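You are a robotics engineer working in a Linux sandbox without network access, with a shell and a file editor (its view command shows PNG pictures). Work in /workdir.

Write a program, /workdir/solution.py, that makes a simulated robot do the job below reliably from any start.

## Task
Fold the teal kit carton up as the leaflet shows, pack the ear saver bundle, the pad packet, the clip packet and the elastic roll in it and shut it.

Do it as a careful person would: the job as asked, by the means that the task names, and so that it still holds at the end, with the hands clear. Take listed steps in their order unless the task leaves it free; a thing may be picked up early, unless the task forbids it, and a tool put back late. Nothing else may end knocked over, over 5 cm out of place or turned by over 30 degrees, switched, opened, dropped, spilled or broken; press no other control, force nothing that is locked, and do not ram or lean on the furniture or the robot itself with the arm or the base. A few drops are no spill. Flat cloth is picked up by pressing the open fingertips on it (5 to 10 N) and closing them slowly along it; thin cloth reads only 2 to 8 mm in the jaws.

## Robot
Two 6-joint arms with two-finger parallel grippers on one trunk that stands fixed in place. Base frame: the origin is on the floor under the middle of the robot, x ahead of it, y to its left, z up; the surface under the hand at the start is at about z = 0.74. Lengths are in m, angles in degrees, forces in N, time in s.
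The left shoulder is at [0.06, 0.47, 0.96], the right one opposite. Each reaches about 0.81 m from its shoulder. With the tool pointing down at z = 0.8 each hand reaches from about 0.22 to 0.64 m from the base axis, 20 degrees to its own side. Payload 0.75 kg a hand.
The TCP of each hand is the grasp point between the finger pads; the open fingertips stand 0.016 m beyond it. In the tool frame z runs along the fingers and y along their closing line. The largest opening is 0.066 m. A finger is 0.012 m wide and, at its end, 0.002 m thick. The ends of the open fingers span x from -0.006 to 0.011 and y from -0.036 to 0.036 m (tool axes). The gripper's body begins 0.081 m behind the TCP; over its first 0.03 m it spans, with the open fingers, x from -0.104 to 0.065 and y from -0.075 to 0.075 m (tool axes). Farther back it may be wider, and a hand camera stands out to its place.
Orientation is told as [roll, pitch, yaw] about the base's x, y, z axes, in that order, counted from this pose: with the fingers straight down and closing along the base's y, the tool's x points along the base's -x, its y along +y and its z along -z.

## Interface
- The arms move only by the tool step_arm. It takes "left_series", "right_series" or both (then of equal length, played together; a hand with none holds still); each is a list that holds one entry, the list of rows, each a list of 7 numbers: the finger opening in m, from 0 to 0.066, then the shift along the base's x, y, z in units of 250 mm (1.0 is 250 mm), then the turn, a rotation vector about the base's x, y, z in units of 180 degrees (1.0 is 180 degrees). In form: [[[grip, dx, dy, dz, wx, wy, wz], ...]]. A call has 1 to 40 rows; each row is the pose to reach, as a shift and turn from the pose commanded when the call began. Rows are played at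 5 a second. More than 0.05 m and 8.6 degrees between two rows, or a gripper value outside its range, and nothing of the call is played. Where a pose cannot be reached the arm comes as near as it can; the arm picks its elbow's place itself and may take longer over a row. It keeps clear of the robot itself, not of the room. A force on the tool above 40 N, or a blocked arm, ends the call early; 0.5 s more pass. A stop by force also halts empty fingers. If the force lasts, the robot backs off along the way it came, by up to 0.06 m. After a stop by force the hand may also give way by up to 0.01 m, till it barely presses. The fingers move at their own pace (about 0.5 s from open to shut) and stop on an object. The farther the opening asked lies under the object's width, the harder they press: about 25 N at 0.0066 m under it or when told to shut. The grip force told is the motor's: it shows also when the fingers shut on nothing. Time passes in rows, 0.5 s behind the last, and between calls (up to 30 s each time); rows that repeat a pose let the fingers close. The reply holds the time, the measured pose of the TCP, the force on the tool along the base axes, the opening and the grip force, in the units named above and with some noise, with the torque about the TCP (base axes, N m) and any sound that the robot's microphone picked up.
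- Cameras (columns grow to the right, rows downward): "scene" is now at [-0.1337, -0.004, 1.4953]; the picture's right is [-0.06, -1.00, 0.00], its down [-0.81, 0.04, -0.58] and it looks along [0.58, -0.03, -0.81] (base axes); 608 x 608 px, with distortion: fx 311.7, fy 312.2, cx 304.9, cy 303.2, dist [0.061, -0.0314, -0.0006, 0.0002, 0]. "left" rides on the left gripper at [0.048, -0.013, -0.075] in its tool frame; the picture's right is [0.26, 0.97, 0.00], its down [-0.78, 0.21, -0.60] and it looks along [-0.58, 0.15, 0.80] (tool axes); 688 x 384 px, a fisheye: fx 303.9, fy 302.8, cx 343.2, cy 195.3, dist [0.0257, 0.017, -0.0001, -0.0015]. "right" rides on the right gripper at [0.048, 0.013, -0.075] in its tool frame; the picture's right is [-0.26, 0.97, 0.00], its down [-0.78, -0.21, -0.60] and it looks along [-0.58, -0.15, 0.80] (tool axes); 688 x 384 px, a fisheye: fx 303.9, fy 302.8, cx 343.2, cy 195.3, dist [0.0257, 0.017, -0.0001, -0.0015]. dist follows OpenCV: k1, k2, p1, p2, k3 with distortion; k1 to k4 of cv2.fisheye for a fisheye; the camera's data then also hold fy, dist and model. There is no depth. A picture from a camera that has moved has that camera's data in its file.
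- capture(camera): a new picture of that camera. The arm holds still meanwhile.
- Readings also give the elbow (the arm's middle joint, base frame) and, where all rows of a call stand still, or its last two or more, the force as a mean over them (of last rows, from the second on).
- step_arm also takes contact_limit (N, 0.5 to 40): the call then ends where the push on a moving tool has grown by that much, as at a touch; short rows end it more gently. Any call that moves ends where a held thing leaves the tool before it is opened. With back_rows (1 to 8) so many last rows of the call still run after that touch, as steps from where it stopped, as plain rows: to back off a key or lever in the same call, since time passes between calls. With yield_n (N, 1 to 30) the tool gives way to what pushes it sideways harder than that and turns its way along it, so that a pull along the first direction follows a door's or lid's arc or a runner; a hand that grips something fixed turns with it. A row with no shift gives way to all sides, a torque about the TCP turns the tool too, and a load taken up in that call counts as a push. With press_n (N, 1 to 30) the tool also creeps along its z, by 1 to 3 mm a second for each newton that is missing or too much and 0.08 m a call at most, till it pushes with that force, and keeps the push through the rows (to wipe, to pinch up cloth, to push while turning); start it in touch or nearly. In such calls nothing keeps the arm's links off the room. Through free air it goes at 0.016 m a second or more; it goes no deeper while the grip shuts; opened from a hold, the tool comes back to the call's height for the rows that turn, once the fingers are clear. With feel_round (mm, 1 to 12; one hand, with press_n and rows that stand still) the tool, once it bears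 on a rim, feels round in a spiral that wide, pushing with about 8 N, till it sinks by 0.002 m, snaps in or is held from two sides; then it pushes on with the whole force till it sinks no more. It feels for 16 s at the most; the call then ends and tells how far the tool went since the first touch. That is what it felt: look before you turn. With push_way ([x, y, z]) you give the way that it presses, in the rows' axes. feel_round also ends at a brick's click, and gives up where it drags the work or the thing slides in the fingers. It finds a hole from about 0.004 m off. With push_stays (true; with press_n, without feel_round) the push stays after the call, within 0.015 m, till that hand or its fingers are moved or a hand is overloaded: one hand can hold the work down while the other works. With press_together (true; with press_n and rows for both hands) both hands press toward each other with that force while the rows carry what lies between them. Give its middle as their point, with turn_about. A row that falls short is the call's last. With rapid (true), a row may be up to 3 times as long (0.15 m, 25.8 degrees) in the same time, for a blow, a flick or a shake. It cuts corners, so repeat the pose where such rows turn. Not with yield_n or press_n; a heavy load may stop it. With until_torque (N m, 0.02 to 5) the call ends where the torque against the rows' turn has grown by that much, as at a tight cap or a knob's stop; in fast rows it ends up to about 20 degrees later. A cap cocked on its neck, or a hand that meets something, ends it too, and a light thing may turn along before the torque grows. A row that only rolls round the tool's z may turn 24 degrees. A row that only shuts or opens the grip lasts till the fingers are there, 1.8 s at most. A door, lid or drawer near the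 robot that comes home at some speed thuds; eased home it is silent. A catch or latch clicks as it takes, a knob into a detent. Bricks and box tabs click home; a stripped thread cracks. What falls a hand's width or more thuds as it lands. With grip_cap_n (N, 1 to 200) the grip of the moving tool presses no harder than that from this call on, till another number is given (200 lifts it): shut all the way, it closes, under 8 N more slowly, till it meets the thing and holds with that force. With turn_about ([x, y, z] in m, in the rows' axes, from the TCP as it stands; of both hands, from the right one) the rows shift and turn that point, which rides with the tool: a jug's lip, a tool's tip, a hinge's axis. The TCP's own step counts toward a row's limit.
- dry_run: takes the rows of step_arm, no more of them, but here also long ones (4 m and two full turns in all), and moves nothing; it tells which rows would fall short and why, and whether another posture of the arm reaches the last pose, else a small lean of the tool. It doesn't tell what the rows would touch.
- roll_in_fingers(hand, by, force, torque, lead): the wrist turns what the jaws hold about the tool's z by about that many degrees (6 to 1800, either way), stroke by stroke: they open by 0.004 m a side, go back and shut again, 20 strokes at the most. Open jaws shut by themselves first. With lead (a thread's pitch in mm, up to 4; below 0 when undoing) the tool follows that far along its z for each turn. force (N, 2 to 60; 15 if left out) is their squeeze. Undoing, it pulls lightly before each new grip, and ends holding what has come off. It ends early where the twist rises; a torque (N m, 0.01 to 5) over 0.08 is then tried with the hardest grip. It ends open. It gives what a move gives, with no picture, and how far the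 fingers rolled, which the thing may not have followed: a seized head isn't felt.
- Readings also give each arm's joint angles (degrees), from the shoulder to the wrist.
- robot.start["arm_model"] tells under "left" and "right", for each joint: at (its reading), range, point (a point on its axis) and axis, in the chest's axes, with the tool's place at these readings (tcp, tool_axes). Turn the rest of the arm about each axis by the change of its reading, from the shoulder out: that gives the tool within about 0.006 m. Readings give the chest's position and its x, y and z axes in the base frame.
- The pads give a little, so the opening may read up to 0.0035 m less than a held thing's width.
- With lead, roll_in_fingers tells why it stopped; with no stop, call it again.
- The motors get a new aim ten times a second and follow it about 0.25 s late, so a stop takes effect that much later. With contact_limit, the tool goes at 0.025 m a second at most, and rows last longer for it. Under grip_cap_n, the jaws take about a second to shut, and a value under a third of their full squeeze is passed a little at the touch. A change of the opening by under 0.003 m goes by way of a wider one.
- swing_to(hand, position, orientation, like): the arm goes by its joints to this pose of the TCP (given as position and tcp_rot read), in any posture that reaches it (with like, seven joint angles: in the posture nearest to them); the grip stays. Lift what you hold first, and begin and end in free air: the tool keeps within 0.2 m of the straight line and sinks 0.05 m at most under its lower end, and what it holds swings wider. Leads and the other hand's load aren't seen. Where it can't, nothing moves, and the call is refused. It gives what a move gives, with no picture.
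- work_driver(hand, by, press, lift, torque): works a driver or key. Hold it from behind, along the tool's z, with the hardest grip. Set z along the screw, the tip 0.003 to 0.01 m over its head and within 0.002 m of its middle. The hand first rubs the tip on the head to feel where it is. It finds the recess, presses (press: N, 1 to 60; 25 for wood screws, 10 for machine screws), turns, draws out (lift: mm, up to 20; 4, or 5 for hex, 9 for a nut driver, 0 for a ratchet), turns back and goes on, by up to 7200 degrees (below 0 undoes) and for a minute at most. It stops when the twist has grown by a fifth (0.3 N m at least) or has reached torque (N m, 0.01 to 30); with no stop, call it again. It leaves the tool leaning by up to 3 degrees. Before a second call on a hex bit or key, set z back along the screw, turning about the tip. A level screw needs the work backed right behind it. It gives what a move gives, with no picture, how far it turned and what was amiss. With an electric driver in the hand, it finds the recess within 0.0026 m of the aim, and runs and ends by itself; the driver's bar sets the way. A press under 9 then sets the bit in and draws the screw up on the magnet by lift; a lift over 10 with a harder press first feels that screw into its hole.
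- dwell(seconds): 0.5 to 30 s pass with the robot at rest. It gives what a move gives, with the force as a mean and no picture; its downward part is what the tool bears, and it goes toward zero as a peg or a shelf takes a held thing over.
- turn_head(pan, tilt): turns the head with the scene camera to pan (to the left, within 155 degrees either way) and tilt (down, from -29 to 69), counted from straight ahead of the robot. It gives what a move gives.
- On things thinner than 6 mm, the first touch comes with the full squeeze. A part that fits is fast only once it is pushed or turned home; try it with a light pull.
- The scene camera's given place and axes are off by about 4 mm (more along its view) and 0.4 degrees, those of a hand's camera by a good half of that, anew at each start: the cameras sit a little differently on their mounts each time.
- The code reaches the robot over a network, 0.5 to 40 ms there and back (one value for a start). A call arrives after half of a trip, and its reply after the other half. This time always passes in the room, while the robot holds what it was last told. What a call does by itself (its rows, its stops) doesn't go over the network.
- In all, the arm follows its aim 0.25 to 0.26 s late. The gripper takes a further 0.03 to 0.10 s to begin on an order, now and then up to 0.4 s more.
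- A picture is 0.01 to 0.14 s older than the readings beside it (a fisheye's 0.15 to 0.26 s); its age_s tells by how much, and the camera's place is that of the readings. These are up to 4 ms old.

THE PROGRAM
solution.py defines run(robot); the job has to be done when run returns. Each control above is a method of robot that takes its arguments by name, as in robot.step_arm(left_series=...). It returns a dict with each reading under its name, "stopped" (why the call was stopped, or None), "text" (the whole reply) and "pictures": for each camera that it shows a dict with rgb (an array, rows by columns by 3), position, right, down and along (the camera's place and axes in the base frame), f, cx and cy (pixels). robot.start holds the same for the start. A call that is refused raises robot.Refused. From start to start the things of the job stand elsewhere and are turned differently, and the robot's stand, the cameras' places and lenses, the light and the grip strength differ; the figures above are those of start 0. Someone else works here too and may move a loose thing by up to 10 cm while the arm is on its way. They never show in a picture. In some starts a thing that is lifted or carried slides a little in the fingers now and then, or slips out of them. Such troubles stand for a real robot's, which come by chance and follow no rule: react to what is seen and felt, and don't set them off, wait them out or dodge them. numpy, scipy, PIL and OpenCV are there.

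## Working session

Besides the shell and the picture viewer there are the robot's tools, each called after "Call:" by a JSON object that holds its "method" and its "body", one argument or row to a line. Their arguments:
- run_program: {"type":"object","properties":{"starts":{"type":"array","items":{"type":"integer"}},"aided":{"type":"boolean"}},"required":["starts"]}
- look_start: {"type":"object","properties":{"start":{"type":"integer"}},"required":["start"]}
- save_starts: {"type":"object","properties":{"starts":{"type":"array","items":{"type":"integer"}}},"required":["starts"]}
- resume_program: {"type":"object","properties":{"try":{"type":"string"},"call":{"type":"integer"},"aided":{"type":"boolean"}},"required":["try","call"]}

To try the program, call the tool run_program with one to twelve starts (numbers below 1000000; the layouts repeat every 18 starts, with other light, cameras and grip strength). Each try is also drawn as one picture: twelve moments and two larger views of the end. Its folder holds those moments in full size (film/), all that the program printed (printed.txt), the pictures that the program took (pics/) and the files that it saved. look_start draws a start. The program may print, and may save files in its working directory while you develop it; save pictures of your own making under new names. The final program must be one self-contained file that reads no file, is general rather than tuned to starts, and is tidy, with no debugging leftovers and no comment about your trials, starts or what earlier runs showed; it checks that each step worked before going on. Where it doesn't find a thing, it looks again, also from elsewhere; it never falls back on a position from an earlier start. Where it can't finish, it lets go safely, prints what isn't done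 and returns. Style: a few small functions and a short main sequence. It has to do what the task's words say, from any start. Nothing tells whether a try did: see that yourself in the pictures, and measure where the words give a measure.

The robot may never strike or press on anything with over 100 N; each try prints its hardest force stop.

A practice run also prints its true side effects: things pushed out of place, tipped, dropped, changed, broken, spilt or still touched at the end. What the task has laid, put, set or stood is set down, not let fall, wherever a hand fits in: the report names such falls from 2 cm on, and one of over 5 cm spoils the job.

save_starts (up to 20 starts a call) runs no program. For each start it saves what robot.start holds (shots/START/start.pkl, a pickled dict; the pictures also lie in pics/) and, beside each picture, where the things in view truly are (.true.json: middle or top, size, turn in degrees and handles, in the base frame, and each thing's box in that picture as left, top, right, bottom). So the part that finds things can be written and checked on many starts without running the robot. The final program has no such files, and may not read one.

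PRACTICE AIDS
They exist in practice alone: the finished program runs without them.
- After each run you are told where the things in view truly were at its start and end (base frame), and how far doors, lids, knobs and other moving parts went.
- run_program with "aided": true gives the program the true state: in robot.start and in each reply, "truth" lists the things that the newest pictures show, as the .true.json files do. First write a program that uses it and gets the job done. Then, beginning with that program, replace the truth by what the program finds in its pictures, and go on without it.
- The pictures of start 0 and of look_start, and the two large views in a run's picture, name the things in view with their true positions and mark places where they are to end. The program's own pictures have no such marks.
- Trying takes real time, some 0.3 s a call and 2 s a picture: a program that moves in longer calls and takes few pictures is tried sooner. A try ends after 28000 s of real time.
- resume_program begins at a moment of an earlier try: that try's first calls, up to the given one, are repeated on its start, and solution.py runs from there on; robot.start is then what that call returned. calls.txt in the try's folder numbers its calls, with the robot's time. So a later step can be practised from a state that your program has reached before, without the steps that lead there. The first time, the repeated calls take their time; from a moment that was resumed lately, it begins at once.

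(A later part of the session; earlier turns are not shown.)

Call:
{"method": "run_program", "body": {
  "starts": [424,425,426,427,428,429,430,431,432,433,434,435],
  "aided": false
}}

```text
start 424: the program ran to its end; ended at 879 s after 440 calls; force stops 0; side effects: none; picture: runs/124_start424/film.png
truly, at the start (base frame, m): teal kit carton middle [0.315, -0.141, 0.741], turned -176.0 degrees; ear saver bundle middle [0.256, 0.166, 0.75], turned 128.0 degrees; teal kit carton inside top [0.315, -0.142, 0.743], turned -176.0 degrees; pad packet middle [0.483, 0.163, 0.751], turned 15.0 degrees; clip packet middle [0.577, 0.136, 0.751], turned -96.0 degrees; elastic roll middle [0.552, 0.015, 0.75], turned -52.0 degrees; teal kit carton front wall middle [0.307, -0.013, 0.741], turned to -0.0 degrees (shut 90.0, open 0.0); teal kit carton left side middle [0.438, -0.133, 0.741], turned to 0.0 degrees (shut 90.0, open 0.0); teal kit carton wall top middle [0.305, 0.017, 0.741], turned to -0.0 degrees (shut 90.0, open 0.0); teal kit carton left front ear middle [0.43, -0.006, 0.741], turned to -0.0 degrees (shut 90.0, open 0.0); teal kit carton inner wall middle [0.303, 0.046, 0.741], turned to 0.0 degrees (shut 90.0, open 0.0); teal kit carton right side middle [0.192, -0.148, 0.741], turned to 0.0 degrees (shut 90.0, open 0.0); teal kit carton right front ear middle [0.184, -0.021, 0.741], turned to -0.0 degrees (shut 90.0, open 0.0); teal kit carton back wall middle [0.323, -0.269, 0.741], turned to -0.0 degrees (shut 90.0, open 0.0); teal kit carton left back ear middle [0.446, -0.26, 0.741], turned to 0.0 degrees (shut 90.0, open 0.0); teal kit carton right back ear middle [0.2, -0.276, 0.741], turned to 0.0 degrees (shut 90.0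, open 0.0)
truly, at the end (base frame, m): teal kit carton middle [0.37, -0.017, 0.741], turned 179.0 degrees; teal kit carton inside top [0.37, -0.018, 0.743], turned 179.0 degrees; wide pad middle [0.245, 0.38, 0.749], turned -85.0 degrees; wide pad middle [0.245, 0.45, 0.749], turned -88.0 degrees; temple pad middle [0.3, 0.515, 0.749], turned -86.0 degrees; chin guard middle [0.391, 0.49, 0.747], turned -88.0 degrees; wide pad middle [0.245, 0.52, 0.749], turned -94.0 degrees; shield visor middle [0.499, 0.49, 0.82], turned -93.0 degrees; temple pad middle [0.3, 0.58, 0.749], turned -93.0 degrees; wide pad middle [0.245, 0.59, 0.749], turned -87.0 degrees; teal kit carton back wall middle [0.368, -0.119, 0.768], turned to 87.8 degrees (shut 90.0, open 0.0); teal kit carton wall top middle [0.372, 0.082, 0.794], turned to 92.6 degrees (shut 90.0, open 0.0); teal kit carton front wall middle [0.372, 0.085, 0.768], turned to 89.5 degrees (shut 90.0, open 0.0); teal kit carton inner wall middle [0.372, 0.078, 0.768], turned to 86.7 degrees (shut 90.0, open 0.0); teal kit carton lid middle [0.37, -0.024, 0.791], turned to 94.2 degrees (shut 90.0, open 0.0); teal kit carton right lid wing middle [0.281, -0.019, 0.77], turned to 98.6 degrees (shut 90.0, open 0.0)
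truly, parts that move: teal kit carton front wall turns from 90 (shut) to 0 (open) degrees: -0 at the start, -0 to 90.5 on the way, 89.5 at the end; teal kit carton left side turns from 90 (shut) to 0 (open) degrees: 0 at the start, -0.1 to 144.3 on the way, 90.9 at the end; teal kit carton wall top turns from 90 (shut) to 0 (open) degrees: -0 at the start, -0.1 to 94.8 on the way, 92.6 at the end; teal kit carton left front ear turns from 90 (shut) to 0 (open) degrees: -0 at the start, -17.9 to 151.8 on the way, 89.6 at the end; teal kit carton inner wall turns from 90 (shut) to 0 (open) degrees: 0 at the start, -0.1 to 108.9 on the way, 86.7 at the end; teal kit carton right side turns from 90 (shut) to 0 (open) degrees: 0 at the start, -0.1 to 148.8 on the way, 90.2 at the end; teal kit carton right front ear turns from 90 (shut) to 0 (open) degrees: -0 at the start, -30.4 to 155.8 on the way, 89.6 at the end; teal kit carton back wall turns from 90 (shut) to 0 (open) degrees: -0 at the start, -3.4 to 90.5 on the way, 87.8 at the end
The carton is folded, packed and shut.

start 425: the program ran to its end; ended at 886 s after 449 calls; force stops 1, the hardest at 40 N; side effects: none; picture: runs/124_start425/film.png
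truly, at the start (base frame, m): teal kit carton middle [0.391, -0.295, 0.741], turned -172.0 degrees; ear saver bundle middle [0.412, 0.113, 0.75], turned 125.0 degrees; teal kit carton inside top [0.391, -0.297, 0.743], turned -172.0 degrees; pad packet middle [0.528, 0.105, 0.751], turned -135.0 degrees; clip packet middle [0.264, 0.209, 0.751], turned -22.0 degrees; elastic roll middle [0.288, 0.068, 0.75], turned -68.0 degrees; teal kit carton front wall middle [0.373, -0.168, 0.741], turned to -0.0 degrees (shut 90.0, open 0.0); teal kit carton wall top middle [0.369, -0.139, 0.741], turned to -0.0 degrees (shut 90.0, open 0.0); teal kit carton inner wall middle [0.365, -0.11, 0.741], turned to 0.0 degrees (shut 90.0, open 0.0); teal kit carton right front ear middle [0.252, -0.186, 0.741], turned to -0.0 degrees (shut 90.0, open 0.0); teal kit carton left front ear middle [0.495, -0.153, 0.741], turned to -0.0 degrees (shut 90.0, open 0.0); teal kit carton right side middle [0.269, -0.312, 0.741], turned to 0.0 degrees (shut 90.0, open 0.0); teal kit carton left side middle [0.513, -0.279, 0.741], turned to 0.0 degrees (shut 90.0, open 0.0); wide pad middle [0.245, 0.28, 0.749], turned -85.0 degrees; leaflet middle [0.66, -0.273, 0.873], turned -92.0 degrees; teal kit carton back wall middle [0.408, -0.423, 0.741], turned to -0.0 degrees (shut 90.0, open 0.0)
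truly, at the end (base frame, m): teal kit carton middle [0.375, -0.009, 0.741], turned -180.0 degrees; teal kit carton inside top [0.375, -0.011, 0.743], turned -180.0 degrees; temple pad middle [0.3, 0.415, 0.749], turned -86.0 degrees; wide pad middle [0.245, 0.42, 0.749], turned -94.0 degrees; temple pad middle [0.3, 0.48, 0.749], turned -93.0 degrees; wide pad middle [0.245, 0.35, 0.749], turned -88.0 degrees; wide pad middle [0.245, 0.49, 0.749], turned -87.0 degrees; chin guard middle [0.391, 0.39, 0.747], turned -88.0 degrees; wide pad middle [0.245, 0.28, 0.749], turned -85.0 degrees; shield visor middle [0.499, 0.39, 0.82], turned -93.0 degrees; teal kit carton right back ear middle [0.308, -0.108, 0.768], turned to 89.5 degrees (shut 90.0, open 0.0); teal kit carton back wall middle [0.375, -0.112, 0.768], turned to 87.7 degrees (shut 90.0, open 0.0); teal kit carton wall top middle [0.375, 0.089, 0.794], turned to 91.9 degrees (shut 90.0, open 0.0); teal kit carton front wall middle [0.375, 0.092, 0.768], turned to 89.5 degrees (shut 90.0, open 0.0); teal kit carton inner wall middle [0.375, 0.085, 0.768], turned to 87.3 degrees (shut 90.0, open 0.0); teal kit carton lid flap middle [0.375, 0.081, 0.769], turned to 86.6 degrees (shut 90.0, open 0.0)
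truly, parts that move: teal kit carton front wall turns from 90 (shut) to 0 (open) degrees: -0 at the start, -0 to 90.5 on the way, 89.5 at the end; teal kit carton wall top turns from 90 (shut) to 0 (open) degrees: -0 at the start, -0.1 to 94.2 on the way, 91.9 at the end; teal kit carton inner wall turns from 90 (shut) to 0 (open) degrees: 0 at the start, -0.1 to 110 on the way, 87.3 at the end; teal kit carton right front ear turns from 90 (shut) to 0 (open) degrees: -0 at the start, -32.8 to 153.3 on the way, 89.6 at the end; teal kit carton left front ear turns from 90 (shut) to 0 (open) degrees: -0 at the start, -21.1 to 154.9 on the way, 89.6 at the end; teal kit carton right side turns from 90 (shut) to 0 (open) degrees: 0 at the start, -0.2 to 149.5 on the way, 90 at the end; teal kit carton left side turns from 90 (shut) to 0 (open) degrees: 0 at the start, -0.1 to 145.6 on the way, 91.2 at the end; teal kit carton back wall turns from 90 (shut) to 0 (open) degrees: -0 at the start, -3.5 to 90.5 on the way, 87.7 at the end
The carton is folded, packed and shut.

start 426: the program ran to its end; ended at 951 s after 476 calls; force stops 3, the hardest at 40 N; side effects: none; picture: runs/124_start426/film.png
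truly, at the start (base frame, m): teal kit carton middle [0.493, -0.318, 0.741], turned 175.0 degrees; ear saver bundle middle [0.324, 0.075, 0.75], turned -142.0 degrees; teal kit carton inside top [0.493, -0.32, 0.743], turned 175.0 degrees; pad packet middle [0.482, 0.094, 0.751], turned -176.0 degrees; clip packet middle [0.574, -0.042, 0.751], turned -116.0 degrees; elastic roll middle [0.472, -0.047, 0.75], turned -58.0 degrees; teal kit carton right side middle [0.371, -0.307, 0.741], turned to 0.0 degrees (shut 90.0, open 0.0); teal kit carton right front ear middle [0.383, -0.18, 0.741], turned to -0.0 degrees (shut 90.0, open 0.0); wide pad middle [0.295, 0.23, 0.749], turned -85.0 degrees; teal kit carton right back ear middle [0.359, -0.434, 0.741], turned to 0.0 degrees (shut 90.0, open 0.0); teal kit carton front wall middle [0.505, -0.191, 0.741], turned to -0.0 degrees (shut 90.0, open 0.0); teal kit carton inner wall middle [0.511, -0.132, 0.741], turned to 0.0 degrees (shut 90.0, open 0.0); teal kit carton wall top middle [0.508, -0.161, 0.741], turned to -0.0 degrees (shut 90.0, open 0.0); teal kit carton back wall middle [0.481, -0.446, 0.741], turned to -0.0 degrees (shut 90.0, open 0.0); wide pad middle [0.295, 0.3, 0.749], turned -88.0 degrees; teal kit carton left side middle [0.616, -0.33, 0.741], turned to 0.0 degrees (shut 90.0, open 0.0)
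truly, at the end (base frame, m): teal kit carton middle [0.38, -0.018, 0.741], turned 179.0 degrees; teal kit carton inside top [0.38, -0.019, 0.743], turned 179.0 degrees; wide pad middle [0.295, 0.37, 0.749], turned -94.0 degrees; wide pad middle [0.295, 0.44, 0.749], turned -87.0 degrees; temple pad middle [0.35, 0.43, 0.749], turned -93.0 degrees; temple pad middle [0.35, 0.365, 0.749], turned -86.0 degrees; wide pad middle [0.295, 0.3, 0.749], turned -88.0 degrees; chin guard middle [0.441, 0.34, 0.747], turned -88.0 degrees; wide pad middle [0.295, 0.23, 0.749], turned -85.0 degrees; shield visor middle [0.549, 0.341, 0.82], turned -93.0 degrees; teal kit carton back wall middle [0.378, -0.12, 0.768], turned to 87.8 degrees (shut 90.0, open 0.0); teal kit carton wall top middle [0.381, 0.081, 0.795], turned to 87.1 degrees (shut 90.0, open 0.0); teal kit carton front wall middle [0.381, 0.084, 0.768], turned to 89.5 degrees (shut 90.0, open 0.0); teal kit carton inner wall middle [0.381, 0.077, 0.769], turned to 92.1 degrees (shut 90.0, open 0.0); teal kit carton lid middle [0.38, -0.025, 0.791], turned to 94.2 degrees (shut 90.0, open 0.0); teal kit carton right lid wing middle [0.29, -0.021, 0.77], turned to 97.9 degrees (shut 90.0, open 0.0)
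truly, parts that move: teal kit carton right side turns from 90 (shut) to 0 (open) degrees: 0 at the start, -0.1 to 149.6 on the way, 91.2 at the end; teal kit carton right front ear turns from 90 (shut) to 0 (open) degrees: -0 at the start, -33 to 150 on the way, 89.6 at the end; teal kit carton right back ear turns from 90 (shut) to 0 (open) degrees: 0 at the start, -33.5 to 172 on the way, 89.5 at the end; teal kit carton front wall turns from 90 (shut) to 0 (open) degrees: -0 at the start, -0.3 to 90.5 on the way, 89.5 at the end; teal kit carton inner wall turns from 90 (shut) to 0 (open) degrees: 0 at the start, -0.1 to 109 on the way, 92.1 at the end; teal kit carton wall top turns from 90 (shut) to 0 (open) degrees: -0 at the start, -0.1 to 96.8 on the way, 87.1 at the end; teal kit carton back wall turns from 90 (shut) to 0 (open) degrees: -0 at the start, -2.6 to 90.5 on the way, 87.8 at the end; teal kit carton left side turns from 90 (shut) to 0 (open) degrees: 0 at the start, -0.1 to 142.3 on the way, 90.6 at the end
The carton is folded, packed and shut.

start 427: the program ran to its end; ended at 1035 s after 525 calls; force stops 1, the hardest at 40 N; side effects: none; picture: runs/124_start427/film.png
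truly, at the start (base frame, m): teal kit carton middle [0.419, -0.347, 0.741], turned 159.0 degrees; ear saver bundle middle [0.415, 0.154, 0.75], turned -166.0 degrees; teal kit carton inside top [0.419, -0.349, 0.743], turned 159.0 degrees; pad packet middle [0.492, -0.039, 0.751], turned 26.0 degrees; clip packet middle [0.616, -0.043, 0.751], turned -139.0 degrees; elastic roll middle [0.37, -0.008, 0.75], turned -162.0 degrees; teal kit carton right side middle [0.304, -0.303, 0.741], turned to 0.0 degrees (shut 90.0, open 0.0); teal kit carton front wall middle [0.465, -0.227, 0.741], turned to -0.0 degrees (shut 90.0, open 0.0); teal kit carton back wall middle [0.374, -0.467, 0.741], turned to -0.0 degrees (shut 90.0, open 0.0); teal kit carton right front ear middle [0.349, -0.184, 0.741], turned to -0.0 degrees (shut 90.0, open 0.0); teal kit carton wall top middle [0.475, -0.199, 0.741], turned to -0.0 degrees (shut 90.0, open 0.0); teal kit carton left side middle [0.535, -0.391, 0.741], turned to 0.0 degrees (shut 90.0, open 0.0); teal kit carton right back ear middle [0.259, -0.423, 0.741], turned to 0.0 degrees (shut 90.0, open 0.0); teal kit carton inner wall middle [0.486, -0.172, 0.741], turned to 0.0 degrees (shut 90.0, open 0.0); teal kit carton left front ear middle [0.579, -0.271, 0.741], turned to -0.0 degrees (shut 90.0, open 0.0); teal kit carton left back ear middle [0.489, -0.51, 0.741], turned to 0.0 degrees (shut 90.0, open 0.0)
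truly, at the end (base frame, m): teal kit carton middle [0.373, -0.004, 0.741], turned -180.0 degrees; teal kit carton inside top [0.373, -0.005, 0.743], turned -180.0 degrees; wide pad middle [0.295, 0.37, 0.749], turned -94.0 degrees; wide pad middle [0.295, 0.44, 0.749], turned -87.0 degrees; temple pad middle [0.35, 0.43, 0.749], turned -93.0 degrees; temple pad middle [0.35, 0.365, 0.749], turned -86.0 degrees; wide pad middle [0.295, 0.3, 0.749], turned -88.0 degrees; chin guard middle [0.441, 0.34, 0.747], turned -88.0 degrees; wide pad middle [0.295, 0.23, 0.749], turned -85.0 degrees; shield visor middle [0.549, 0.341, 0.82], turned -93.0 degrees; teal kit carton wall top middle [0.373, 0.095, 0.794], turned to 91.0 degrees (shut 90.0, open 0.0); teal kit carton back wall middle [0.373, -0.106, 0.768], turned to 87.8 degrees (shut 90.0, open 0.0); teal kit carton front wall middle [0.373, 0.098, 0.768], turned to 89.5 degrees (shut 90.0, open 0.0); teal kit carton inner wall middle [0.373, 0.091, 0.768], turned to 88.2 degrees (shut 90.0, open 0.0); teal kit carton lid middle [0.373, -0.011, 0.791], turned to 94.1 degrees (shut 90.0, open 0.0); teal kit carton right lid wing middle [0.284, -0.008, 0.77], turned to 98.8 degrees (shut 90.0, open 0.0)
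truly, parts that move: teal kit carton right side turns from 90 (shut) to 0 (open) degrees: 0 at the start, -0.1 to 149 on the way, 90.8 at the end; teal kit carton front wall turns from 90 (shut) to 0 (open) degrees: -0 at the start, -0 to 90.5 on the way, 89.5 at the end; teal kit carton back wall turns from 90 (shut) to 0 (open) degrees: -0 at the start, -3.6 to 90.5 on the way, 87.8 at the end; teal kit carton right front ear turns from 90 (shut) to 0 (open) degrees: -0 at the start, -31 to 150.7 on the way, 89.6 at the end; teal kit carton wall top turns from 90 (shut) to 0 (open) degrees: -0 at the start, -0 to 91.4 on the way, 91 at the end; teal kit carton left side turns from 90 (shut) to 0 (open) degrees: 0 at the start, -0.1 to 144.5 on the way, 90.2 at the end; teal kit carton right back ear turns from 90 (shut) to 0 (open) degrees: 0 at the start, -31.5 to 172 on the way, 89.5 at the end; teal kit carton inner wall turns from 90 (shut) to 0 (open) degrees: 0 at the start, 0 to 109.1 on the way, 88.2 at the end
The carton is folded, packed and shut.

start 428: the program ran to its end; ended at 928 s after 475 calls; force stops 0; side effects: none; picture: runs/124_start428/film.png
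truly, at the start (base frame, m): teal kit carton middle [0.41, -0.268, 0.741], turned -149.0 degrees; ear saver bundle middle [0.314, 0.107, 0.75], turned -76.0 degrees; teal kit carton inside top [0.411, -0.27, 0.743], turned -149.0 degrees; pad packet middle [0.519, -0.006, 0.751], turned -108.0 degrees; clip packet middle [0.425, 0.132, 0.751], turned -82.0 degrees; elastic roll middle [0.399, 0.039, 0.75], turned 87.0 degrees; teal kit carton back wall middle [0.476, -0.378, 0.741], turned to -0.0 degrees (shut 90.0, open 0.0); teal kit carton left side middle [0.515, -0.204, 0.741], turned to 0.0 degrees (shut 90.0, open 0.0); teal kit carton right side middle [0.304, -0.332, 0.741], turned to 0.0 degrees (shut 90.0, open 0.0); teal kit carton left back ear middle [0.581, -0.314, 0.741], turned to 0.0 degrees (shut 90.0, open 0.0); teal kit carton front wall middle [0.343, -0.158, 0.741], turned to -0.0 degrees (shut 90.0, open 0.0); teal kit carton right back ear middle [0.371, -0.441, 0.741], turned to 0.0 degrees (shut 90.0, open 0.0); teal kit carton wall top middle [0.328, -0.133, 0.741], turned to -0.0 degrees (shut 90.0, open 0.0); teal kit carton left front ear middle [0.449, -0.095, 0.741], turned to -0.0 degrees (shut 90.0, open 0.0); wide pad middle [0.295, 0.23, 0.749], turned -85.0 degrees; teal kit carton right front ear middle [0.239, -0.223, 0.741], turned to -0.0 degrees (shut 90.0, open 0.0)
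truly, at the end (base frame, m): teal kit carton middle [0.378, -0.014, 0.741], turned -179.0 degrees; teal kit carton inside top [0.378, -0.016, 0.743], turned -179.0 degrees; wide pad middle [0.295, 0.37, 0.749], turned -94.0 degrees; wide pad middle [0.295, 0.44, 0.749], turned -87.0 degrees; temple pad middle [0.35, 0.43, 0.749], turned -93.0 degrees; temple pad middle [0.35, 0.365, 0.749], turned -86.0 degrees; wide pad middle [0.295, 0.3, 0.749], turned -88.0 degrees; chin guard middle [0.441, 0.34, 0.747], turned -88.0 degrees; wide pad middle [0.295, 0.23, 0.749], turned -85.0 degrees; shield visor middle [0.549, 0.34, 0.82], turned -93.0 degrees; teal kit carton right back ear middle [0.312, -0.113, 0.768], turned to 89.5 degrees (shut 90.0, open 0.0); teal kit carton back wall middle [0.379, -0.117, 0.768], turned to 87.7 degrees (shut 90.0, open 0.0); teal kit carton wall top middle [0.377, 0.084, 0.794], turned to 93.9 degrees (shut 90.0, open 0.0); teal kit carton front wall middle [0.377, 0.088, 0.768], turned to 89.5 degrees (shut 90.0, open 0.0); teal kit carton inner wall middle [0.377, 0.08, 0.768], turned to 85.3 degrees (shut 90.0, open 0.0); teal kit carton lid middle [0.378, -0.021, 0.792], turned to 93.5 degrees (shut 90.0, open 0.0)
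truly, parts that move: teal kit carton back wall turns from 90 (shut) to 0 (open) degrees: -0 at the start, -3.6 to 90.5 on the way, 87.7 at the end; teal kit carton left side turns from 90 (shut) to 0 (open) degrees: 0 at the start, -0.1 to 144.4 on the way, 90.8 at the end; teal kit carton right side turns from 90 (shut) to 0 (open) degrees: 0 at the start, -0.1 to 148.8 on the way, 90.2 at the end; teal kit carton left back ear turns from 90 (shut) to 0 (open) degrees: 0 at the start, -18.3 to 172 on the way, 89.5 at the end; teal kit carton front wall turns from 90 (shut) to 0 (open) degrees: -0 at the start, -0 to 90.5 on the way, 89.5 at the end; teal kit carton right back ear turns from 90 (shut) to 0 (open) degrees: 0 at the start, -30.9 to 172 on the way, 89.5 at the end; teal kit carton wall top turns from 90 (shut) to 0 (open) degrees: -0 at the start, -0.1 to 96.4 on the way, 93.9 at the end; teal kit carton left front ear turns from 90 (shut) to 0 (open) degrees: -0 at the start, -18 to 151.9 on the way, 89.6 at the end
The carton is folded, packed and shut.

start 429: the program ran to its end; ended at 939 s after 498 calls; force stops 2, the hardest at 40 N; side effects: none; picture: runs/124_start429/film.png
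truly, at the start (base frame, m): teal kit carton middle [0.357, -0.235, 0.741], turned -154.0 degrees; ear saver bundle middle [0.251, 0.267, 0.75], turned 177.0 degrees; teal kit carton inside top [0.358, -0.237, 0.743], turned -154.0 degrees; pad packet middle [0.485, 0.066, 0.751], turned -44.0 degrees; clip packet middle [0.224, 0.069, 0.751], turned -82.0 degrees; elastic roll middle [0.505, -0.046, 0.75], turned 139.0 degrees; teal kit carton left back ear middle [0.524, -0.295, 0.741], turned to 0.0 degrees (shut 90.0, open 0.0); teal kit carton back wall middle [0.414, -0.35, 0.741], turned to -0.0 degrees (shut 90.0, open 0.0); teal kit carton left side middle [0.468, -0.18, 0.741], turned to 0.0 degrees (shut 90.0, open 0.0); teal kit carton left lid wing middle [0.572, -0.413, 0.741], turned to 0.0 degrees (shut 90.0, open 0.0); teal kit carton lid middle [0.469, -0.46, 0.741], turned to 0.0 degrees (shut 90.0, open 0.0); teal kit carton inner wall middle [0.274, -0.067, 0.741], turned to 0.0 degrees (shut 90.0, open 0.0); teal kit carton left front ear middle [0.411, -0.066, 0.741], turned to -0.0 degrees (shut 90.0, open 0.0); leaflet middle [0.692, -0.163, 0.873], turned -98.0 degrees; teal kit carton right back ear middle [0.304, -0.404, 0.741], turned to 0.0 degrees (shut 90.0, open 0.0); teal kit carton wall top middle [0.287, -0.094, 0.741], turned to -0.0 degrees (shut 90.0, open 0.0)
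truly, at the end (base frame, m): teal kit carton middle [0.362, -0.002, 0.741], turned 179.0 degrees; teal kit carton inside top [0.362, -0.004, 0.743], turned 179.0 degrees; shield visor middle [0.449, 0.44, 0.82], turned -93.0 degrees; chin guard middle [0.341, 0.44, 0.747], turned -88.0 degrees; temple pad middle [0.25, 0.465, 0.749], turned -86.0 degrees; temple pad middle [0.25, 0.53, 0.749], turned -93.0 degrees; teal kit carton wall top middle [0.364, 0.096, 0.794], turned to 92.6 degrees (shut 90.0, open 0.0); teal kit carton back wall middle [0.36, -0.105, 0.768], turned to 87.8 degrees (shut 90.0, open 0.0); teal kit carton front wall middle [0.364, 0.1, 0.768], turned to 89.5 degrees (shut 90.0, open 0.0); teal kit carton inner wall middle [0.364, 0.093, 0.768], turned to 86.7 degrees (shut 90.0, open 0.0); teal kit carton lid middle [0.362, -0.009, 0.792], turned to 93.7 degrees (shut 90.0, open 0.0); teal kit carton right lid wing middle [0.273, -0.004, 0.771], turned to 98.6 degrees (shut 90.0, open 0.0); teal kit carton right side middle [0.266, 0.0, 0.768], turned to 90.4 degrees (shut 90.0, open 0.0)
truly, parts that move: teal kit carton left back ear turns from 90 (shut) to 0 (open) degrees: 0 at the start, -16.7 to 172 on the way, 89.6 at the end; teal kit carton back wall turns from 90 (shut) to 0 (open) degrees: -0 at the start, -1.7 to 90.5 on the way, 87.8 at the end; teal kit carton left side turns from 90 (shut) to 0 (open) degrees: 0 at the start, 0 to 143.7 on the way, 90.1 at the end; teal kit carton left lid wing turns from 90 (shut) to 0 (open) degrees: 0 at the start, 0 to 164.1 on the way, 94 at the end; teal kit carton lid turns from 90 (shut) to 0 (open) degrees: 0 at the start, -1.5 to 93.7 on the way, 93.7 at the end; teal kit carton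 inner wall turns from 90 (shut) to 0 (open) degrees: 0 at the start, 0 to 109.5 on the way, 86.7 at the end; teal kit carton left front ear turns from 90 (shut) to 0 (open) degrees: -0 at the start, -16.4 to 153.9 on the way, 89.6 at the end; teal kit carton right back ear turns from 90 (shut) to 0 (open) degrees: 0 at the start, -34.3 to 172 on the way, 89.5 at the end
The carton is folded, packed and shut.

start 430: the program ran to its end; ended at 893 s after 454 calls; force stops 6, the hardest at 40 N; side effects: none; picture: runs/124_start430/film.png
truly, at the start (base frame, m): teal kit carton middle [0.319, -0.16, 0.741], turned 172.0 degrees; ear saver bundle middle [0.297, 0.149, 0.75], turned -81.0 degrees; teal kit carton inside top [0.319, -0.162, 0.743], turned 172.0 degrees; pad packet middle [0.541, 0.161, 0.751], turned -109.0 degrees; clip packet middle [0.338, 0.27, 0.751], turned -143.0 degrees; elastic roll middle [0.408, 0.134, 0.75], turned -61.0 degrees; shield visor middle [0.499, 0.44, 0.82], turned -93.0 degrees; chin guard middle [0.391, 0.44, 0.747], turned -88.0 degrees; teal kit carton front wall middle [0.338, -0.033, 0.741], turned to -0.0 degrees (shut 90.0, open 0.0); temple pad middle [0.3, 0.465, 0.749], turned -86.0 degrees; teal kit carton wall top middle [0.342, -0.003, 0.741], turned to -0.0 degrees (shut 90.0, open 0.0); teal kit carton inner wall middle [0.346, 0.026, 0.741], turned to 0.0 degrees (shut 90.0, open 0.0); wide pad middle [0.245, 0.33, 0.749], turned -85.0 degrees; teal kit carton left front ear middle [0.459, -0.052, 0.741], turned to -0.0 degrees (shut 90.0, open 0.0); wide pad middle [0.245, 0.4, 0.749], turned -88.0 degrees; teal kit carton left side middle [0.441, -0.178, 0.741], turned to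 0.0 degrees (shut 90.0, open 0.0)
truly, at the end (base frame, m): teal kit carton middle [0.369, -0.02, 0.741], turned 178.0 degrees; teal kit carton inside top [0.369, -0.022, 0.743], turned 178.0 degrees; wide pad middle [0.245, 0.4, 0.749], turned -88.0 degrees; temple pad middle [0.3, 0.465, 0.749], turned -86.0 degrees; wide pad middle [0.245, 0.33, 0.749], turned -85.0 degrees; wide pad middle [0.245, 0.47, 0.749], turned -94.0 degrees; chin guard middle [0.391, 0.44, 0.747], turned -88.0 degrees; shield visor middle [0.499, 0.44, 0.82], turned -93.0 degrees; temple pad middle [0.3, 0.53, 0.749], turned -93.0 degrees; wide pad middle [0.245, 0.54, 0.749], turned -87.0 degrees; teal kit carton back wall middle [0.366, -0.123, 0.768], turned to 87.7 degrees (shut 90.0, open 0.0); teal kit carton wall top middle [0.372, 0.078, 0.794], turned to 90.8 degrees (shut 90.0, open 0.0); teal kit carton front wall middle [0.372, 0.081, 0.768], turned to 89.5 degrees (shut 90.0, open 0.0); teal kit carton inner wall middle [0.372, 0.074, 0.768], turned to 88.4 degrees (shut 90.0, open 0.0); leaflet middle [0.681, -0.334, 0.873], turned -91.0 degrees; teal kit carton lid middle [0.369, -0.027, 0.792], turned to 93.5 degrees (shut 90.0, open 0.0)
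truly, parts that move: teal kit carton front wall turns from 90 (shut) to 0 (open) degrees: -0 at the start, -0 to 90.5 on the way, 89.5 at the end; teal kit carton wall top turns from 90 (shut) to 0 (open) degrees: -0 at the start, -0.1 to 91.2 on the way, 90.8 at the end; teal kit carton inner wall turns from 90 (shut) to 0 (open) degrees: 0 at the start, -0.1 to 110.5 on the way, 88.4 at the end; teal kit carton left front ear turns from 90 (shut) to 0 (open) degrees: -0 at the start, -16.6 to 151.2 on the way, 89.6 at the end; teal kit carton left side turns from 90 (shut) to 0 (open) degrees: 0 at the start, -0.2 to 143.8 on the way, 89.7 at the end; teal kit carton lid turns from 90 (shut) to 0 (open) degrees: 0 at the start, -1.6 to 93.5 on the way, 93.5 at the end; teal kit carton left lid wing turns from 90 (shut) to 0 (open) degrees: 0 at the start, 0 to 163.9 on the way, 93.8 at the end; teal kit carton back wall turns from 90 (shut) to 0 (open) degrees: -0 at the start, -2.7 to 90.6 on the way, 87.7 at the end
The carton is folded, packed and shut.

start 431: the program ran to its end; ended at 860 s after 424 calls; force stops 1, the hardest at 40 N; side effects: none; picture: runs/124_start431/film.png
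truly, at the start (base frame, m): teal kit carton middle [0.311, -0.159, 0.741], turned 170.0 degrees; ear saver bundle middle [0.248, 0.143, 0.75], turned -76.0 degrees; teal kit carton inside top [0.311, -0.161, 0.743], turned 170.0 degrees; pad packet middle [0.297, 0.274, 0.751], turned -135.0 degrees; clip packet middle [0.352, 0.132, 0.751], turned -80.0 degrees; elastic roll middle [0.443, 0.167, 0.75], turned -6.0 degrees; teal kit carton front wall middle [0.333, -0.033, 0.741], turned to -0.0 degrees (shut 90.0, open 0.0); teal kit carton left side middle [0.433, -0.181, 0.741], turned to 0.0 degrees (shut 90.0, open 0.0); teal kit carton wall top middle [0.339, -0.004, 0.741], turned to -0.0 degrees (shut 90.0, open 0.0); teal kit carton right side middle [0.19, -0.138, 0.741], turned to -0.0 degrees (shut 90.0, open 0.0); teal kit carton left front ear middle [0.454, -0.055, 0.741], turned to -0.0 degrees (shut 90.0, open 0.0); teal kit carton inner wall middle [0.344, 0.025, 0.741], turned to -0.0 degrees (shut 90.0, open 0.0); teal kit carton right front ear middle [0.212, -0.013, 0.741], turned to -0.0 degrees (shut 90.0, open 0.0); teal kit carton back wall middle [0.289, -0.286, 0.741], turned to -0.0 degrees (shut 90.0, open 0.0); teal kit carton left back ear middle [0.411, -0.306, 0.741], turned to 0.0 degrees (shut 90.0, open 0.0); teal kit carton right back ear middle [0.168, -0.264, 0.741], turned to 0.0 degrees (shut 90.0, open 0.0)
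truly, at the end (base frame, m): teal kit carton middle [0.359, -0.013, 0.741], turned 179.0 degrees; teal kit carton inside top [0.359, -0.014, 0.743], turned 179.0 degrees; wide pad middle [0.245, 0.38, 0.749], turned -85.0 degrees; wide pad middle [0.245, 0.45, 0.749], turned -88.0 degrees; temple pad middle [0.3, 0.515, 0.749], turned -86.0 degrees; wide pad middle [0.245, 0.52, 0.749], turned -94.0 degrees; chin guard middle [0.391, 0.49, 0.747], turned -88.0 degrees; shield visor middle [0.499, 0.491, 0.82], turned -93.0 degrees; temple pad middle [0.3, 0.58, 0.749], turned -93.0 degrees; wide pad middle [0.245, 0.59, 0.749], turned -87.0 degrees; teal kit carton back wall middle [0.357, -0.115, 0.768], turned to 87.9 degrees (shut 90.0, open 0.0); teal kit carton right back ear middle [0.29, -0.109, 0.768], turned to 91.3 degrees (shut 90.0, open 0.0); teal kit carton wall top middle [0.362, 0.086, 0.794], turned to 92.4 degrees (shut 90.0, open 0.0); teal kit carton front wall middle [0.362, 0.089, 0.768], turned to 89.5 degrees (shut 90.0, open 0.0); teal kit carton inner wall middle [0.361, 0.082, 0.768], turned to 86.8 degrees (shut 90.0, open 0.0); teal kit carton lid middle [0.359, -0.02, 0.792], turned to 93.3 degrees (shut 90.0, open 0.0)
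truly, parts that move: teal kit carton front wall turns from 90 (shut) to 0 (open) degrees: -0 at the start, -0 to 90.5 on the way, 89.5 at the end; teal kit carton left side turns from 90 (shut) to 0 (open) degrees: 0 at the start, -0.1 to 144.8 on the way, 90.9 at the end; teal kit carton wall top turns from 90 (shut) to 0 (open) degrees: -0 at the start, -0.1 to 92.8 on the way, 92.4 at the end; teal kit carton right side turns from 90 (shut) to 0 (open) degrees: -0 at the start, -0.1 to 148.7 on the way, 90.2 at the end; teal kit carton left front ear turns from 90 (shut) to 0 (open) degrees: -0 at the start, -19 to 152.4 on the way, 89.6 at the end; teal kit carton inner wall turns from 90 (shut) to 0 (open) degrees: -0 at the start, -0.1 to 109.2 on the way, 86.8 at the end; teal kit carton right front ear turns from 90 (shut) to 0 (open) degrees: -0 at the start, -30 to 149.4 on the way, 89.6 at the end; teal kit carton back wall turns from 90 (shut) to 0 (open) degrees: -0 at the start, -2.3 to 90.6 on the way, 87.9 at the end
The carton is folded, packed and shut.

start 432: the program ran to its end; ended at 882 s after 440 calls; force stops 1, the hardest at 40 N; side effects: none; picture: runs/124_start432/film.png
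truly, at the start (base frame, m): teal kit carton middle [0.444, -0.228, 0.741], turned 170.0 degrees; ear saver bundle middle [0.297, 0.033, 0.75], turned 141.0 degrees; teal kit carton inside top [0.444, -0.23, 0.743], turned 170.0 degrees; pad packet middle [0.518, 0.07, 0.751], turned 31.0 degrees; clip packet middle [0.508, 0.167, 0.751], turned -26.0 degrees; elastic roll middle [0.254, 0.193, 0.75], turned -111.0 degrees; teal kit carton right front ear middle [0.346, -0.081, 0.741], turned to -0.0 degrees (shut 90.0, open 0.0); teal kit carton right side middle [0.323, -0.206, 0.741], turned to 0.0 degrees (shut 90.0, open 0.0); teal kit carton inner wall middle [0.478, -0.044, 0.741], turned to 0.0 degrees (shut 90.0, open 0.0); teal kit carton wall top middle [0.472, -0.073, 0.741], turned to -0.0 degrees (shut 90.0, open 0.0); wide pad middle [0.245, 0.28, 0.749], turned -85.0 degrees; teal kit carton right back ear middle [0.3, -0.332, 0.741], turned to 0.0 degrees (shut 90.0, open 0.0); teal kit carton front wall middle [0.467, -0.102, 0.741], turned to -0.0 degrees (shut 90.0, open 0.0); teal kit carton back wall middle [0.421, -0.355, 0.741], turned to -0.0 degrees (shut 90.0, open 0.0); teal kit carton left side middle [0.565, -0.251, 0.741], turned to 0.0 degrees (shut 90.0, open 0.0); wide pad middle [0.245, 0.35, 0.749], turned -88.0 degrees
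truly, at the end (base frame, m): teal kit carton middle [0.372, -0.019, 0.741], turned -179.0 degrees; teal kit carton inside top [0.372, -0.021, 0.743], turned -179.0 degrees; temple pad middle [0.3, 0.415, 0.749], turned -86.0 degrees; wide pad middle [0.245, 0.42, 0.749], turned -94.0 degrees; temple pad middle [0.3, 0.48, 0.749], turned -93.0 degrees; wide pad middle [0.245, 0.35, 0.749], turned -88.0 degrees; chin guard middle [0.391, 0.39, 0.747], turned -88.0 degrees; wide pad middle [0.245, 0.49, 0.749], turned -87.0 degrees; shield visor middle [0.499, 0.39, 0.82], turned -93.0 degrees; wide pad middle [0.245, 0.28, 0.749], turned -85.0 degrees; teal kit carton back wall middle [0.373, -0.122, 0.768], turned to 87.8 degrees (shut 90.0, open 0.0); teal kit carton wall top middle [0.37, 0.079, 0.794], turned to 90.9 degrees (shut 90.0, open 0.0); teal kit carton front wall middle [0.37, 0.083, 0.768], turned to 89.5 degrees (shut 90.0, open 0.0); teal kit carton inner wall middle [0.37, 0.076, 0.768], turned to 88.3 degrees (shut 90.0, open 0.0); teal kit carton lid middle [0.372, -0.026, 0.791], turned to 94.1 degrees (shut 90.0, open 0.0); teal kit carton right lid wing middle [0.283, -0.024, 0.77], turned to 99.3 degrees (shut 90.0, open 0.0)
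truly, parts that move: teal kit carton right front ear turns from 90 (shut) to 0 (open) degrees: -0 at the start, -33.2 to 151.9 on the way, 89.6 at the end; teal kit carton right side turns from 90 (shut) to 0 (open) degrees: 0 at the start, -0.1 to 149.6 on the way, 90.3 at the end; teal kit carton inner wall turns from 90 (shut) to 0 (open) degrees: 0 at the start, 0 to 110.2 on the way, 88.3 at the end; teal kit carton wall top turns from 90 (shut) to 0 (open) degrees: -0 at the start, -0.1 to 92 on the way, 90.9 at the end; teal kit carton right back ear turns from 90 (shut) to 0 (open) degrees: 0 at the start, -33.6 to 172 on the way, 90.1 at the end; teal kit carton front wall turns from 90 (shut) to 0 (open) degrees: -0 at the start, -0 to 90.5 on the way, 89.5 at the end; teal kit carton back wall turns from 90 (shut) to 0 (open) degrees: -0 at the start, -3.1 to 90.6 on the way, 87.8 at the end; teal kit carton left side turns from 90 (shut) to 0 (open) degrees: 0 at the start, -0.1 to 143.9 on the way, 90 at the end
The carton is folded, packed and shut.

start 433: the program ran to its end; ended at 945 s after 468 calls; force stops 2, the hardest at 40 N; side effects: none; picture: runs/124_start433/film.png
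truly, at the start (base frame, m): teal kit carton middle [0.325, -0.341, 0.741], turned 161.0 degrees; ear saver bundle middle [0.493, 0.067, 0.75], turned 19.0 degrees; teal kit carton inside top [0.324, -0.343, 0.743], turned 161.0 degrees; pad packet middle [0.462, -0.049, 0.751], turned 45.0 degrees; clip packet middle [0.293, 0.063, 0.751], turned -95.0 degrees; elastic roll middle [0.337, -0.065, 0.75], turned -125.0 degrees; teal kit carton right front ear middle [0.249, -0.181, 0.741], turned to -0.0 degrees (shut 90.0, open 0.0); teal kit carton inner wall middle [0.385, -0.163, 0.741], turned to -0.0 degrees (shut 90.0, open 0.0); teal kit carton wall top middle [0.375, -0.191, 0.741], turned to -0.0 degrees (shut 90.0, open 0.0); teal kit carton front wall middle [0.366, -0.22, 0.741], turned to -0.0 degrees (shut 90.0, open 0.0); wide pad middle [0.245, 0.23, 0.749], turned -85.0 degrees; teal kit carton left side middle [0.442, -0.381, 0.741], turned to 0.0 degrees (shut 90.0, open 0.0); teal kit carton back wall middle [0.284, -0.463, 0.741], turned to -0.0 degrees (shut 90.0, open 0.0); teal kit carton left back ear middle [0.401, -0.501, 0.741], turned to 0.0 degrees (shut 90.0, open 0.0); teal kit carton right side middle [0.208, -0.302, 0.741], turned to 0.0 degrees (shut 90.0, open 0.0); wide pad middle [0.245, 0.3, 0.749], turned -88.0 degrees
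truly, at the end (base frame, m): teal kit carton middle [0.382, -0.018, 0.741], turned 179.0 degrees; teal kit carton inside top [0.382, -0.019, 0.743], turned 179.0 degrees; temple pad middle [0.3, 0.43, 0.749], turned -93.0 degrees; temple pad middle [0.3, 0.365, 0.749], turned -86.0 degrees; wide pad middle [0.245, 0.37, 0.749], turned -94.0 degrees; wide pad middle [0.245, 0.44, 0.749], turned -87.0 degrees; wide pad middle [0.245, 0.3, 0.749], turned -88.0 degrees; chin guard middle [0.391, 0.34, 0.747], turned -88.0 degrees; shield visor middle [0.499, 0.34, 0.82], turned -93.0 degrees; wide pad middle [0.245, 0.23, 0.749], turned -85.0 degrees; teal kit carton back wall middle [0.381, -0.12, 0.768], turned to 87.7 degrees (shut 90.0, open 0.0); teal kit carton wall top middle [0.383, 0.081, 0.795], turned to 78.9 degrees (shut 90.0, open 0.0); teal kit carton front wall middle [0.383, 0.084, 0.768], turned to 89.6 degrees (shut 90.0, open 0.0); teal kit carton inner wall middle [0.383, 0.077, 0.77], turned to 100.2 degrees (shut 90.0, open 0.0); leaflet middle [0.703, -0.392, 0.873], turned -84.0 degrees; teal kit carton lid middle [0.382, -0.025, 0.793], turned to 93.1 degrees (shut 90.0, open 0.0)
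truly, parts that move: teal kit carton right front ear turns from 90 (shut) to 0 (open) degrees: -0 at the start, -34 to 151.4 on the way, 89.6 at the end; teal kit carton inner wall turns from 90 (shut) to 0 (open) degrees: -0 at the start, -0.1 to 110.6 on the way, 100.2 at the end; teal kit carton wall top turns from 90 (shut) to 0 (open) degrees: -0 at the start, -0.1 to 96.1 on the way, 78.9 at the end; teal kit carton front wall turns from 90 (shut) to 0 (open) degrees: -0 at the start, -0.1 to 90.5 on the way, 89.6 at the end; teal kit carton left side turns from 90 (shut) to 0 (open) degrees: 0 at the start, -0.2 to 143.9 on the way, 90.6 at the end; teal kit carton back wall turns from 90 (shut) to 0 (open) degrees: -0 at the start, -3.3 to 90.5 on the way, 87.7 at the end; teal kit carton left back ear turns from 90 (shut) to 0 (open) degrees: 0 at the start, -17.4 to 172 on the way, 89.5 at the end; teal kit carton right side turns from 90 (shut) to 0 (open) degrees: 0 at the start, 0 to 149.9 on the way, 90.6 at the end
The carton is folded, packed and shut.

start 434: the program ran to its end; ended at 966 s after 484 calls; force stops 1, the hardest at 40 N; side effects: none; picture: runs/124_start434/film.png
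truly, at the start (base frame, m): teal kit carton middle [0.467, -0.305, 0.741], turned 160.0 degrees; ear saver bundle middle [0.326, 0.008, 0.75], turned -115.0 degrees; teal kit carton inside top [0.466, -0.306, 0.743], turned 160.0 degrees; pad packet middle [0.608, 0.105, 0.751], turned -16.0 degrees; clip packet middle [0.49, 0.074, 0.751], turned 0.0 degrees; elastic roll middle [0.497, -0.011, 0.75], turned -36.0 degrees; teal kit carton right side middle [0.351, -0.262, 0.741], turned to 0.0 degrees (shut 90.0, open 0.0); teal kit carton right back ear middle [0.308, -0.382, 0.741], turned to 0.0 degrees (shut 90.0, open 0.0); teal kit carton right front ear middle [0.396, -0.143, 0.741], turned to -0.0 degrees (shut 90.0, open 0.0); wide pad middle [0.295, 0.23, 0.749], turned -85.0 degrees; teal kit carton back wall middle [0.423, -0.425, 0.741], turned to -0.0 degrees (shut 90.0, open 0.0); teal kit carton front wall middle [0.511, -0.184, 0.741], turned to -0.0 degrees (shut 90.0, open 0.0); teal kit carton wall top middle [0.522, -0.156, 0.741], turned to -0.0 degrees (shut 90.0, open 0.0); wide pad middle [0.295, 0.3, 0.749], turned -88.0 degrees; teal kit carton inner wall middle [0.532, -0.129, 0.741], turned to 0.0 degrees (shut 90.0, open 0.0); teal kit carton right lid wing middle [0.273, -0.505, 0.741], turned to 0.0 degrees (shut 90.0, open 0.0)
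truly, at the end (base frame, m): teal kit carton middle [0.364, -0.016, 0.741], turned 179.0 degrees; teal kit carton inside top [0.364, -0.018, 0.743], turned 179.0 degrees; wide pad middle [0.295, 0.37, 0.749], turned -94.0 degrees; wide pad middle [0.295, 0.44, 0.749], turned -87.0 degrees; temple pad middle [0.35, 0.43, 0.749], turned -93.0 degrees; temple pad middle [0.35, 0.365, 0.749], turned -86.0 degrees; wide pad middle [0.295, 0.3, 0.749], turned -88.0 degrees; chin guard middle [0.441, 0.34, 0.747], turned -88.0 degrees; wide pad middle [0.295, 0.23, 0.749], turned -85.0 degrees; shield visor middle [0.549, 0.34, 0.82], turned -93.0 degrees; teal kit carton back wall middle [0.362, -0.119, 0.768], turned to 87.8 degrees (shut 90.0, open 0.0); teal kit carton wall top middle [0.367, 0.082, 0.794], turned to 91.7 degrees (shut 90.0, open 0.0); teal kit carton front wall middle [0.367, 0.086, 0.768], turned to 89.5 degrees (shut 90.0, open 0.0); teal kit carton inner wall middle [0.366, 0.079, 0.768], turned to 87.5 degrees (shut 90.0, open 0.0); teal kit carton lid middle [0.364, -0.023, 0.791], turned to 94.2 degrees (shut 90.0, open 0.0); teal kit carton right lid wing middle [0.275, -0.018, 0.77], turned to 98.2 degrees (shut 90.0, open 0.0)
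truly, parts that move: teal kit carton right side turns from 90 (shut) to 0 (open) degrees: 0 at the start, -0.1 to 148.2 on the way, 90.8 at the end; teal kit carton right back ear turns from 90 (shut) to 0 (open) degrees: 0 at the start, -28.1 to 172 on the way, 89.5 at the end; teal kit carton right front ear turns from 90 (shut) to 0 (open) degrees: -0 at the start, -27.8 to 153.2 on the way, 89.6 at the end; teal kit carton back wall turns from 90 (shut) to 0 (open) degrees: -0 at the start, -3.5 to 90.5 on the way, 87.8 at the end; teal kit carton front wall turns from 90 (shut) to 0 (open) degrees: -0 at the start, -0 to 90.5 on the way, 89.5 at the end; teal kit carton wall top turns from 90 (shut) to 0 (open) degrees: -0 at the start, -0.1 to 93 on the way, 91.7 at the end; teal kit carton inner wall turns from 90 (shut) to 0 (open) degrees: 0 at the start, -0.1 to 108.8 on the way, 87.5 at the end; teal kit carton right lid wing turns from 90 (shut) to 0 (open) degrees: 0 at the start, 0 to 172 on the way, 98.2 at the end
The carton is folded, packed and shut.

start 435: the program ran to its end; ended at 928 s after 463 calls; force stops 1, the hardest at 40 N; side effects: none; picture: runs/124_start435/film.png
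truly, at the start (base frame, m): teal kit carton middle [0.389, -0.296, 0.741], turned 169.0 degrees; ear saver bundle middle [0.234, 0.028, 0.75], turned -80.0 degrees; teal kit carton inside top [0.389, -0.298, 0.743], turned 169.0 degrees; pad packet middle [0.474, 0.028, 0.751], turned -176.0 degrees; clip packet middle [0.318, 0.253, 0.751], turned -86.0 degrees; elastic roll middle [0.369, 0.02, 0.75], turned 156.0 degrees; teal kit carton front wall middle [0.415, -0.17, 0.741], turned to -0.0 degrees (shut 90.0, open 0.0); teal kit carton left side middle [0.51, -0.32, 0.741], turned to 0.0 degrees (shut 90.0, open 0.0); teal kit carton wall top middle [0.421, -0.141, 0.741], turned to -0.0 degrees (shut 90.0, open 0.0); teal kit carton left front ear middle [0.535, -0.195, 0.741], turned to -0.0 degrees (shut 90.0, open 0.0); leaflet middle [0.668, -0.303, 0.873], turned -104.0 degrees; teal kit carton right side middle [0.269, -0.272, 0.741], turned to 0.0 degrees (shut 90.0, open 0.0); teal kit carton inner wall middle [0.426, -0.112, 0.741], turned to 0.0 degrees (shut 90.0, open 0.0); teal kit carton back wall middle [0.364, -0.422, 0.741], turned to -0.0 degrees (shut 90.0, open 0.0); teal kit carton right front ear middle [0.294, -0.147, 0.741], turned to -0.0 degrees (shut 90.0, open 0.0); teal kit carton left back ear middle [0.485, -0.445, 0.741], turned to 0.0 degrees (shut 90.0, open 0.0)
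truly, at the end (base frame, m): teal kit carton middle [0.371, -0.015, 0.741], turned 179.0 degrees; teal kit carton inside top [0.371, -0.017, 0.743], turned 179.0 degrees; shield visor middle [0.449, 0.39, 0.82], turned -93.0 degrees; chin guard middle [0.341, 0.39, 0.747], turned -88.0 degrees; temple pad middle [0.25, 0.415, 0.749], turned -86.0 degrees; temple pad middle [0.25, 0.48, 0.749], turned -93.0 degrees; teal kit carton right back ear middle [0.303, -0.113, 0.768], turned to 89.5 degrees (shut 90.0, open 0.0); teal kit carton back wall middle [0.37, -0.118, 0.768], turned to 87.8 degrees (shut 90.0, open 0.0); teal kit carton wall top middle [0.372, 0.084, 0.794], turned to 92.2 degrees (shut 90.0, open 0.0); teal kit carton front wall middle [0.372, 0.087, 0.768], turned to 89.5 degrees (shut 90.0, open 0.0); teal kit carton inner wall middle [0.372, 0.08, 0.768], turned to 87.0 degrees (shut 90.0, open 0.0); teal kit carton lid middle [0.371, -0.022, 0.792], turned to 93.5 degrees (shut 90.0, open 0.0); leaflet middle [0.69, -0.302, 0.873], turned -100.0 degrees; teal kit carton right lid wing middle [0.282, -0.018, 0.772], turned to 99.3 degrees (shut 90.0, open 0.0); teal kit carton right side middle [0.274, -0.014, 0.768], turned to 89.7 degrees (shut 90.0, open 0.0)
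truly, parts that move: teal kit carton front wall turns from 90 (shut) to 0 (open) degrees: -0 at the start, -0 to 90.5 on the way, 89.5 at the end; teal kit carton left side turns from 90 (shut) to 0 (open) degrees: 0 at the start, -0.1 to 144.7 on the way, 90.5 at the end; teal kit carton wall top turns from 90 (shut) to 0 (open) degrees: -0 at the start, -0.1 to 96.4 on the way, 92.2 at the end; teal kit carton left front ear turns from 90 (shut) to 0 (open) degrees: -0 at the start, -18.8 to 153.1 on the way, 89.6 at the end; teal kit carton right side turns from 90 (shut) to 0 (open) degrees: 0 at the start, 0 to 149.4 on the way, 89.7 at the end; teal kit carton inner wall turns from 90 (shut) to 0 (open) degrees: 0 at the start, -0.1 to 109.3 on the way, 87 at the end; teal kit carton back wall turns from 90 (shut) to 0 (open) degrees: -0 at the start, -3.7 to 90.5 on the way, 87.8 at the end; teal kit carton right front ear turns from 90 (shut) to 0 (open) degrees: -0 at the start, -32.3 to 149.5 on the way, 89.6 at the end
The carton is folded, packed and shut.
```

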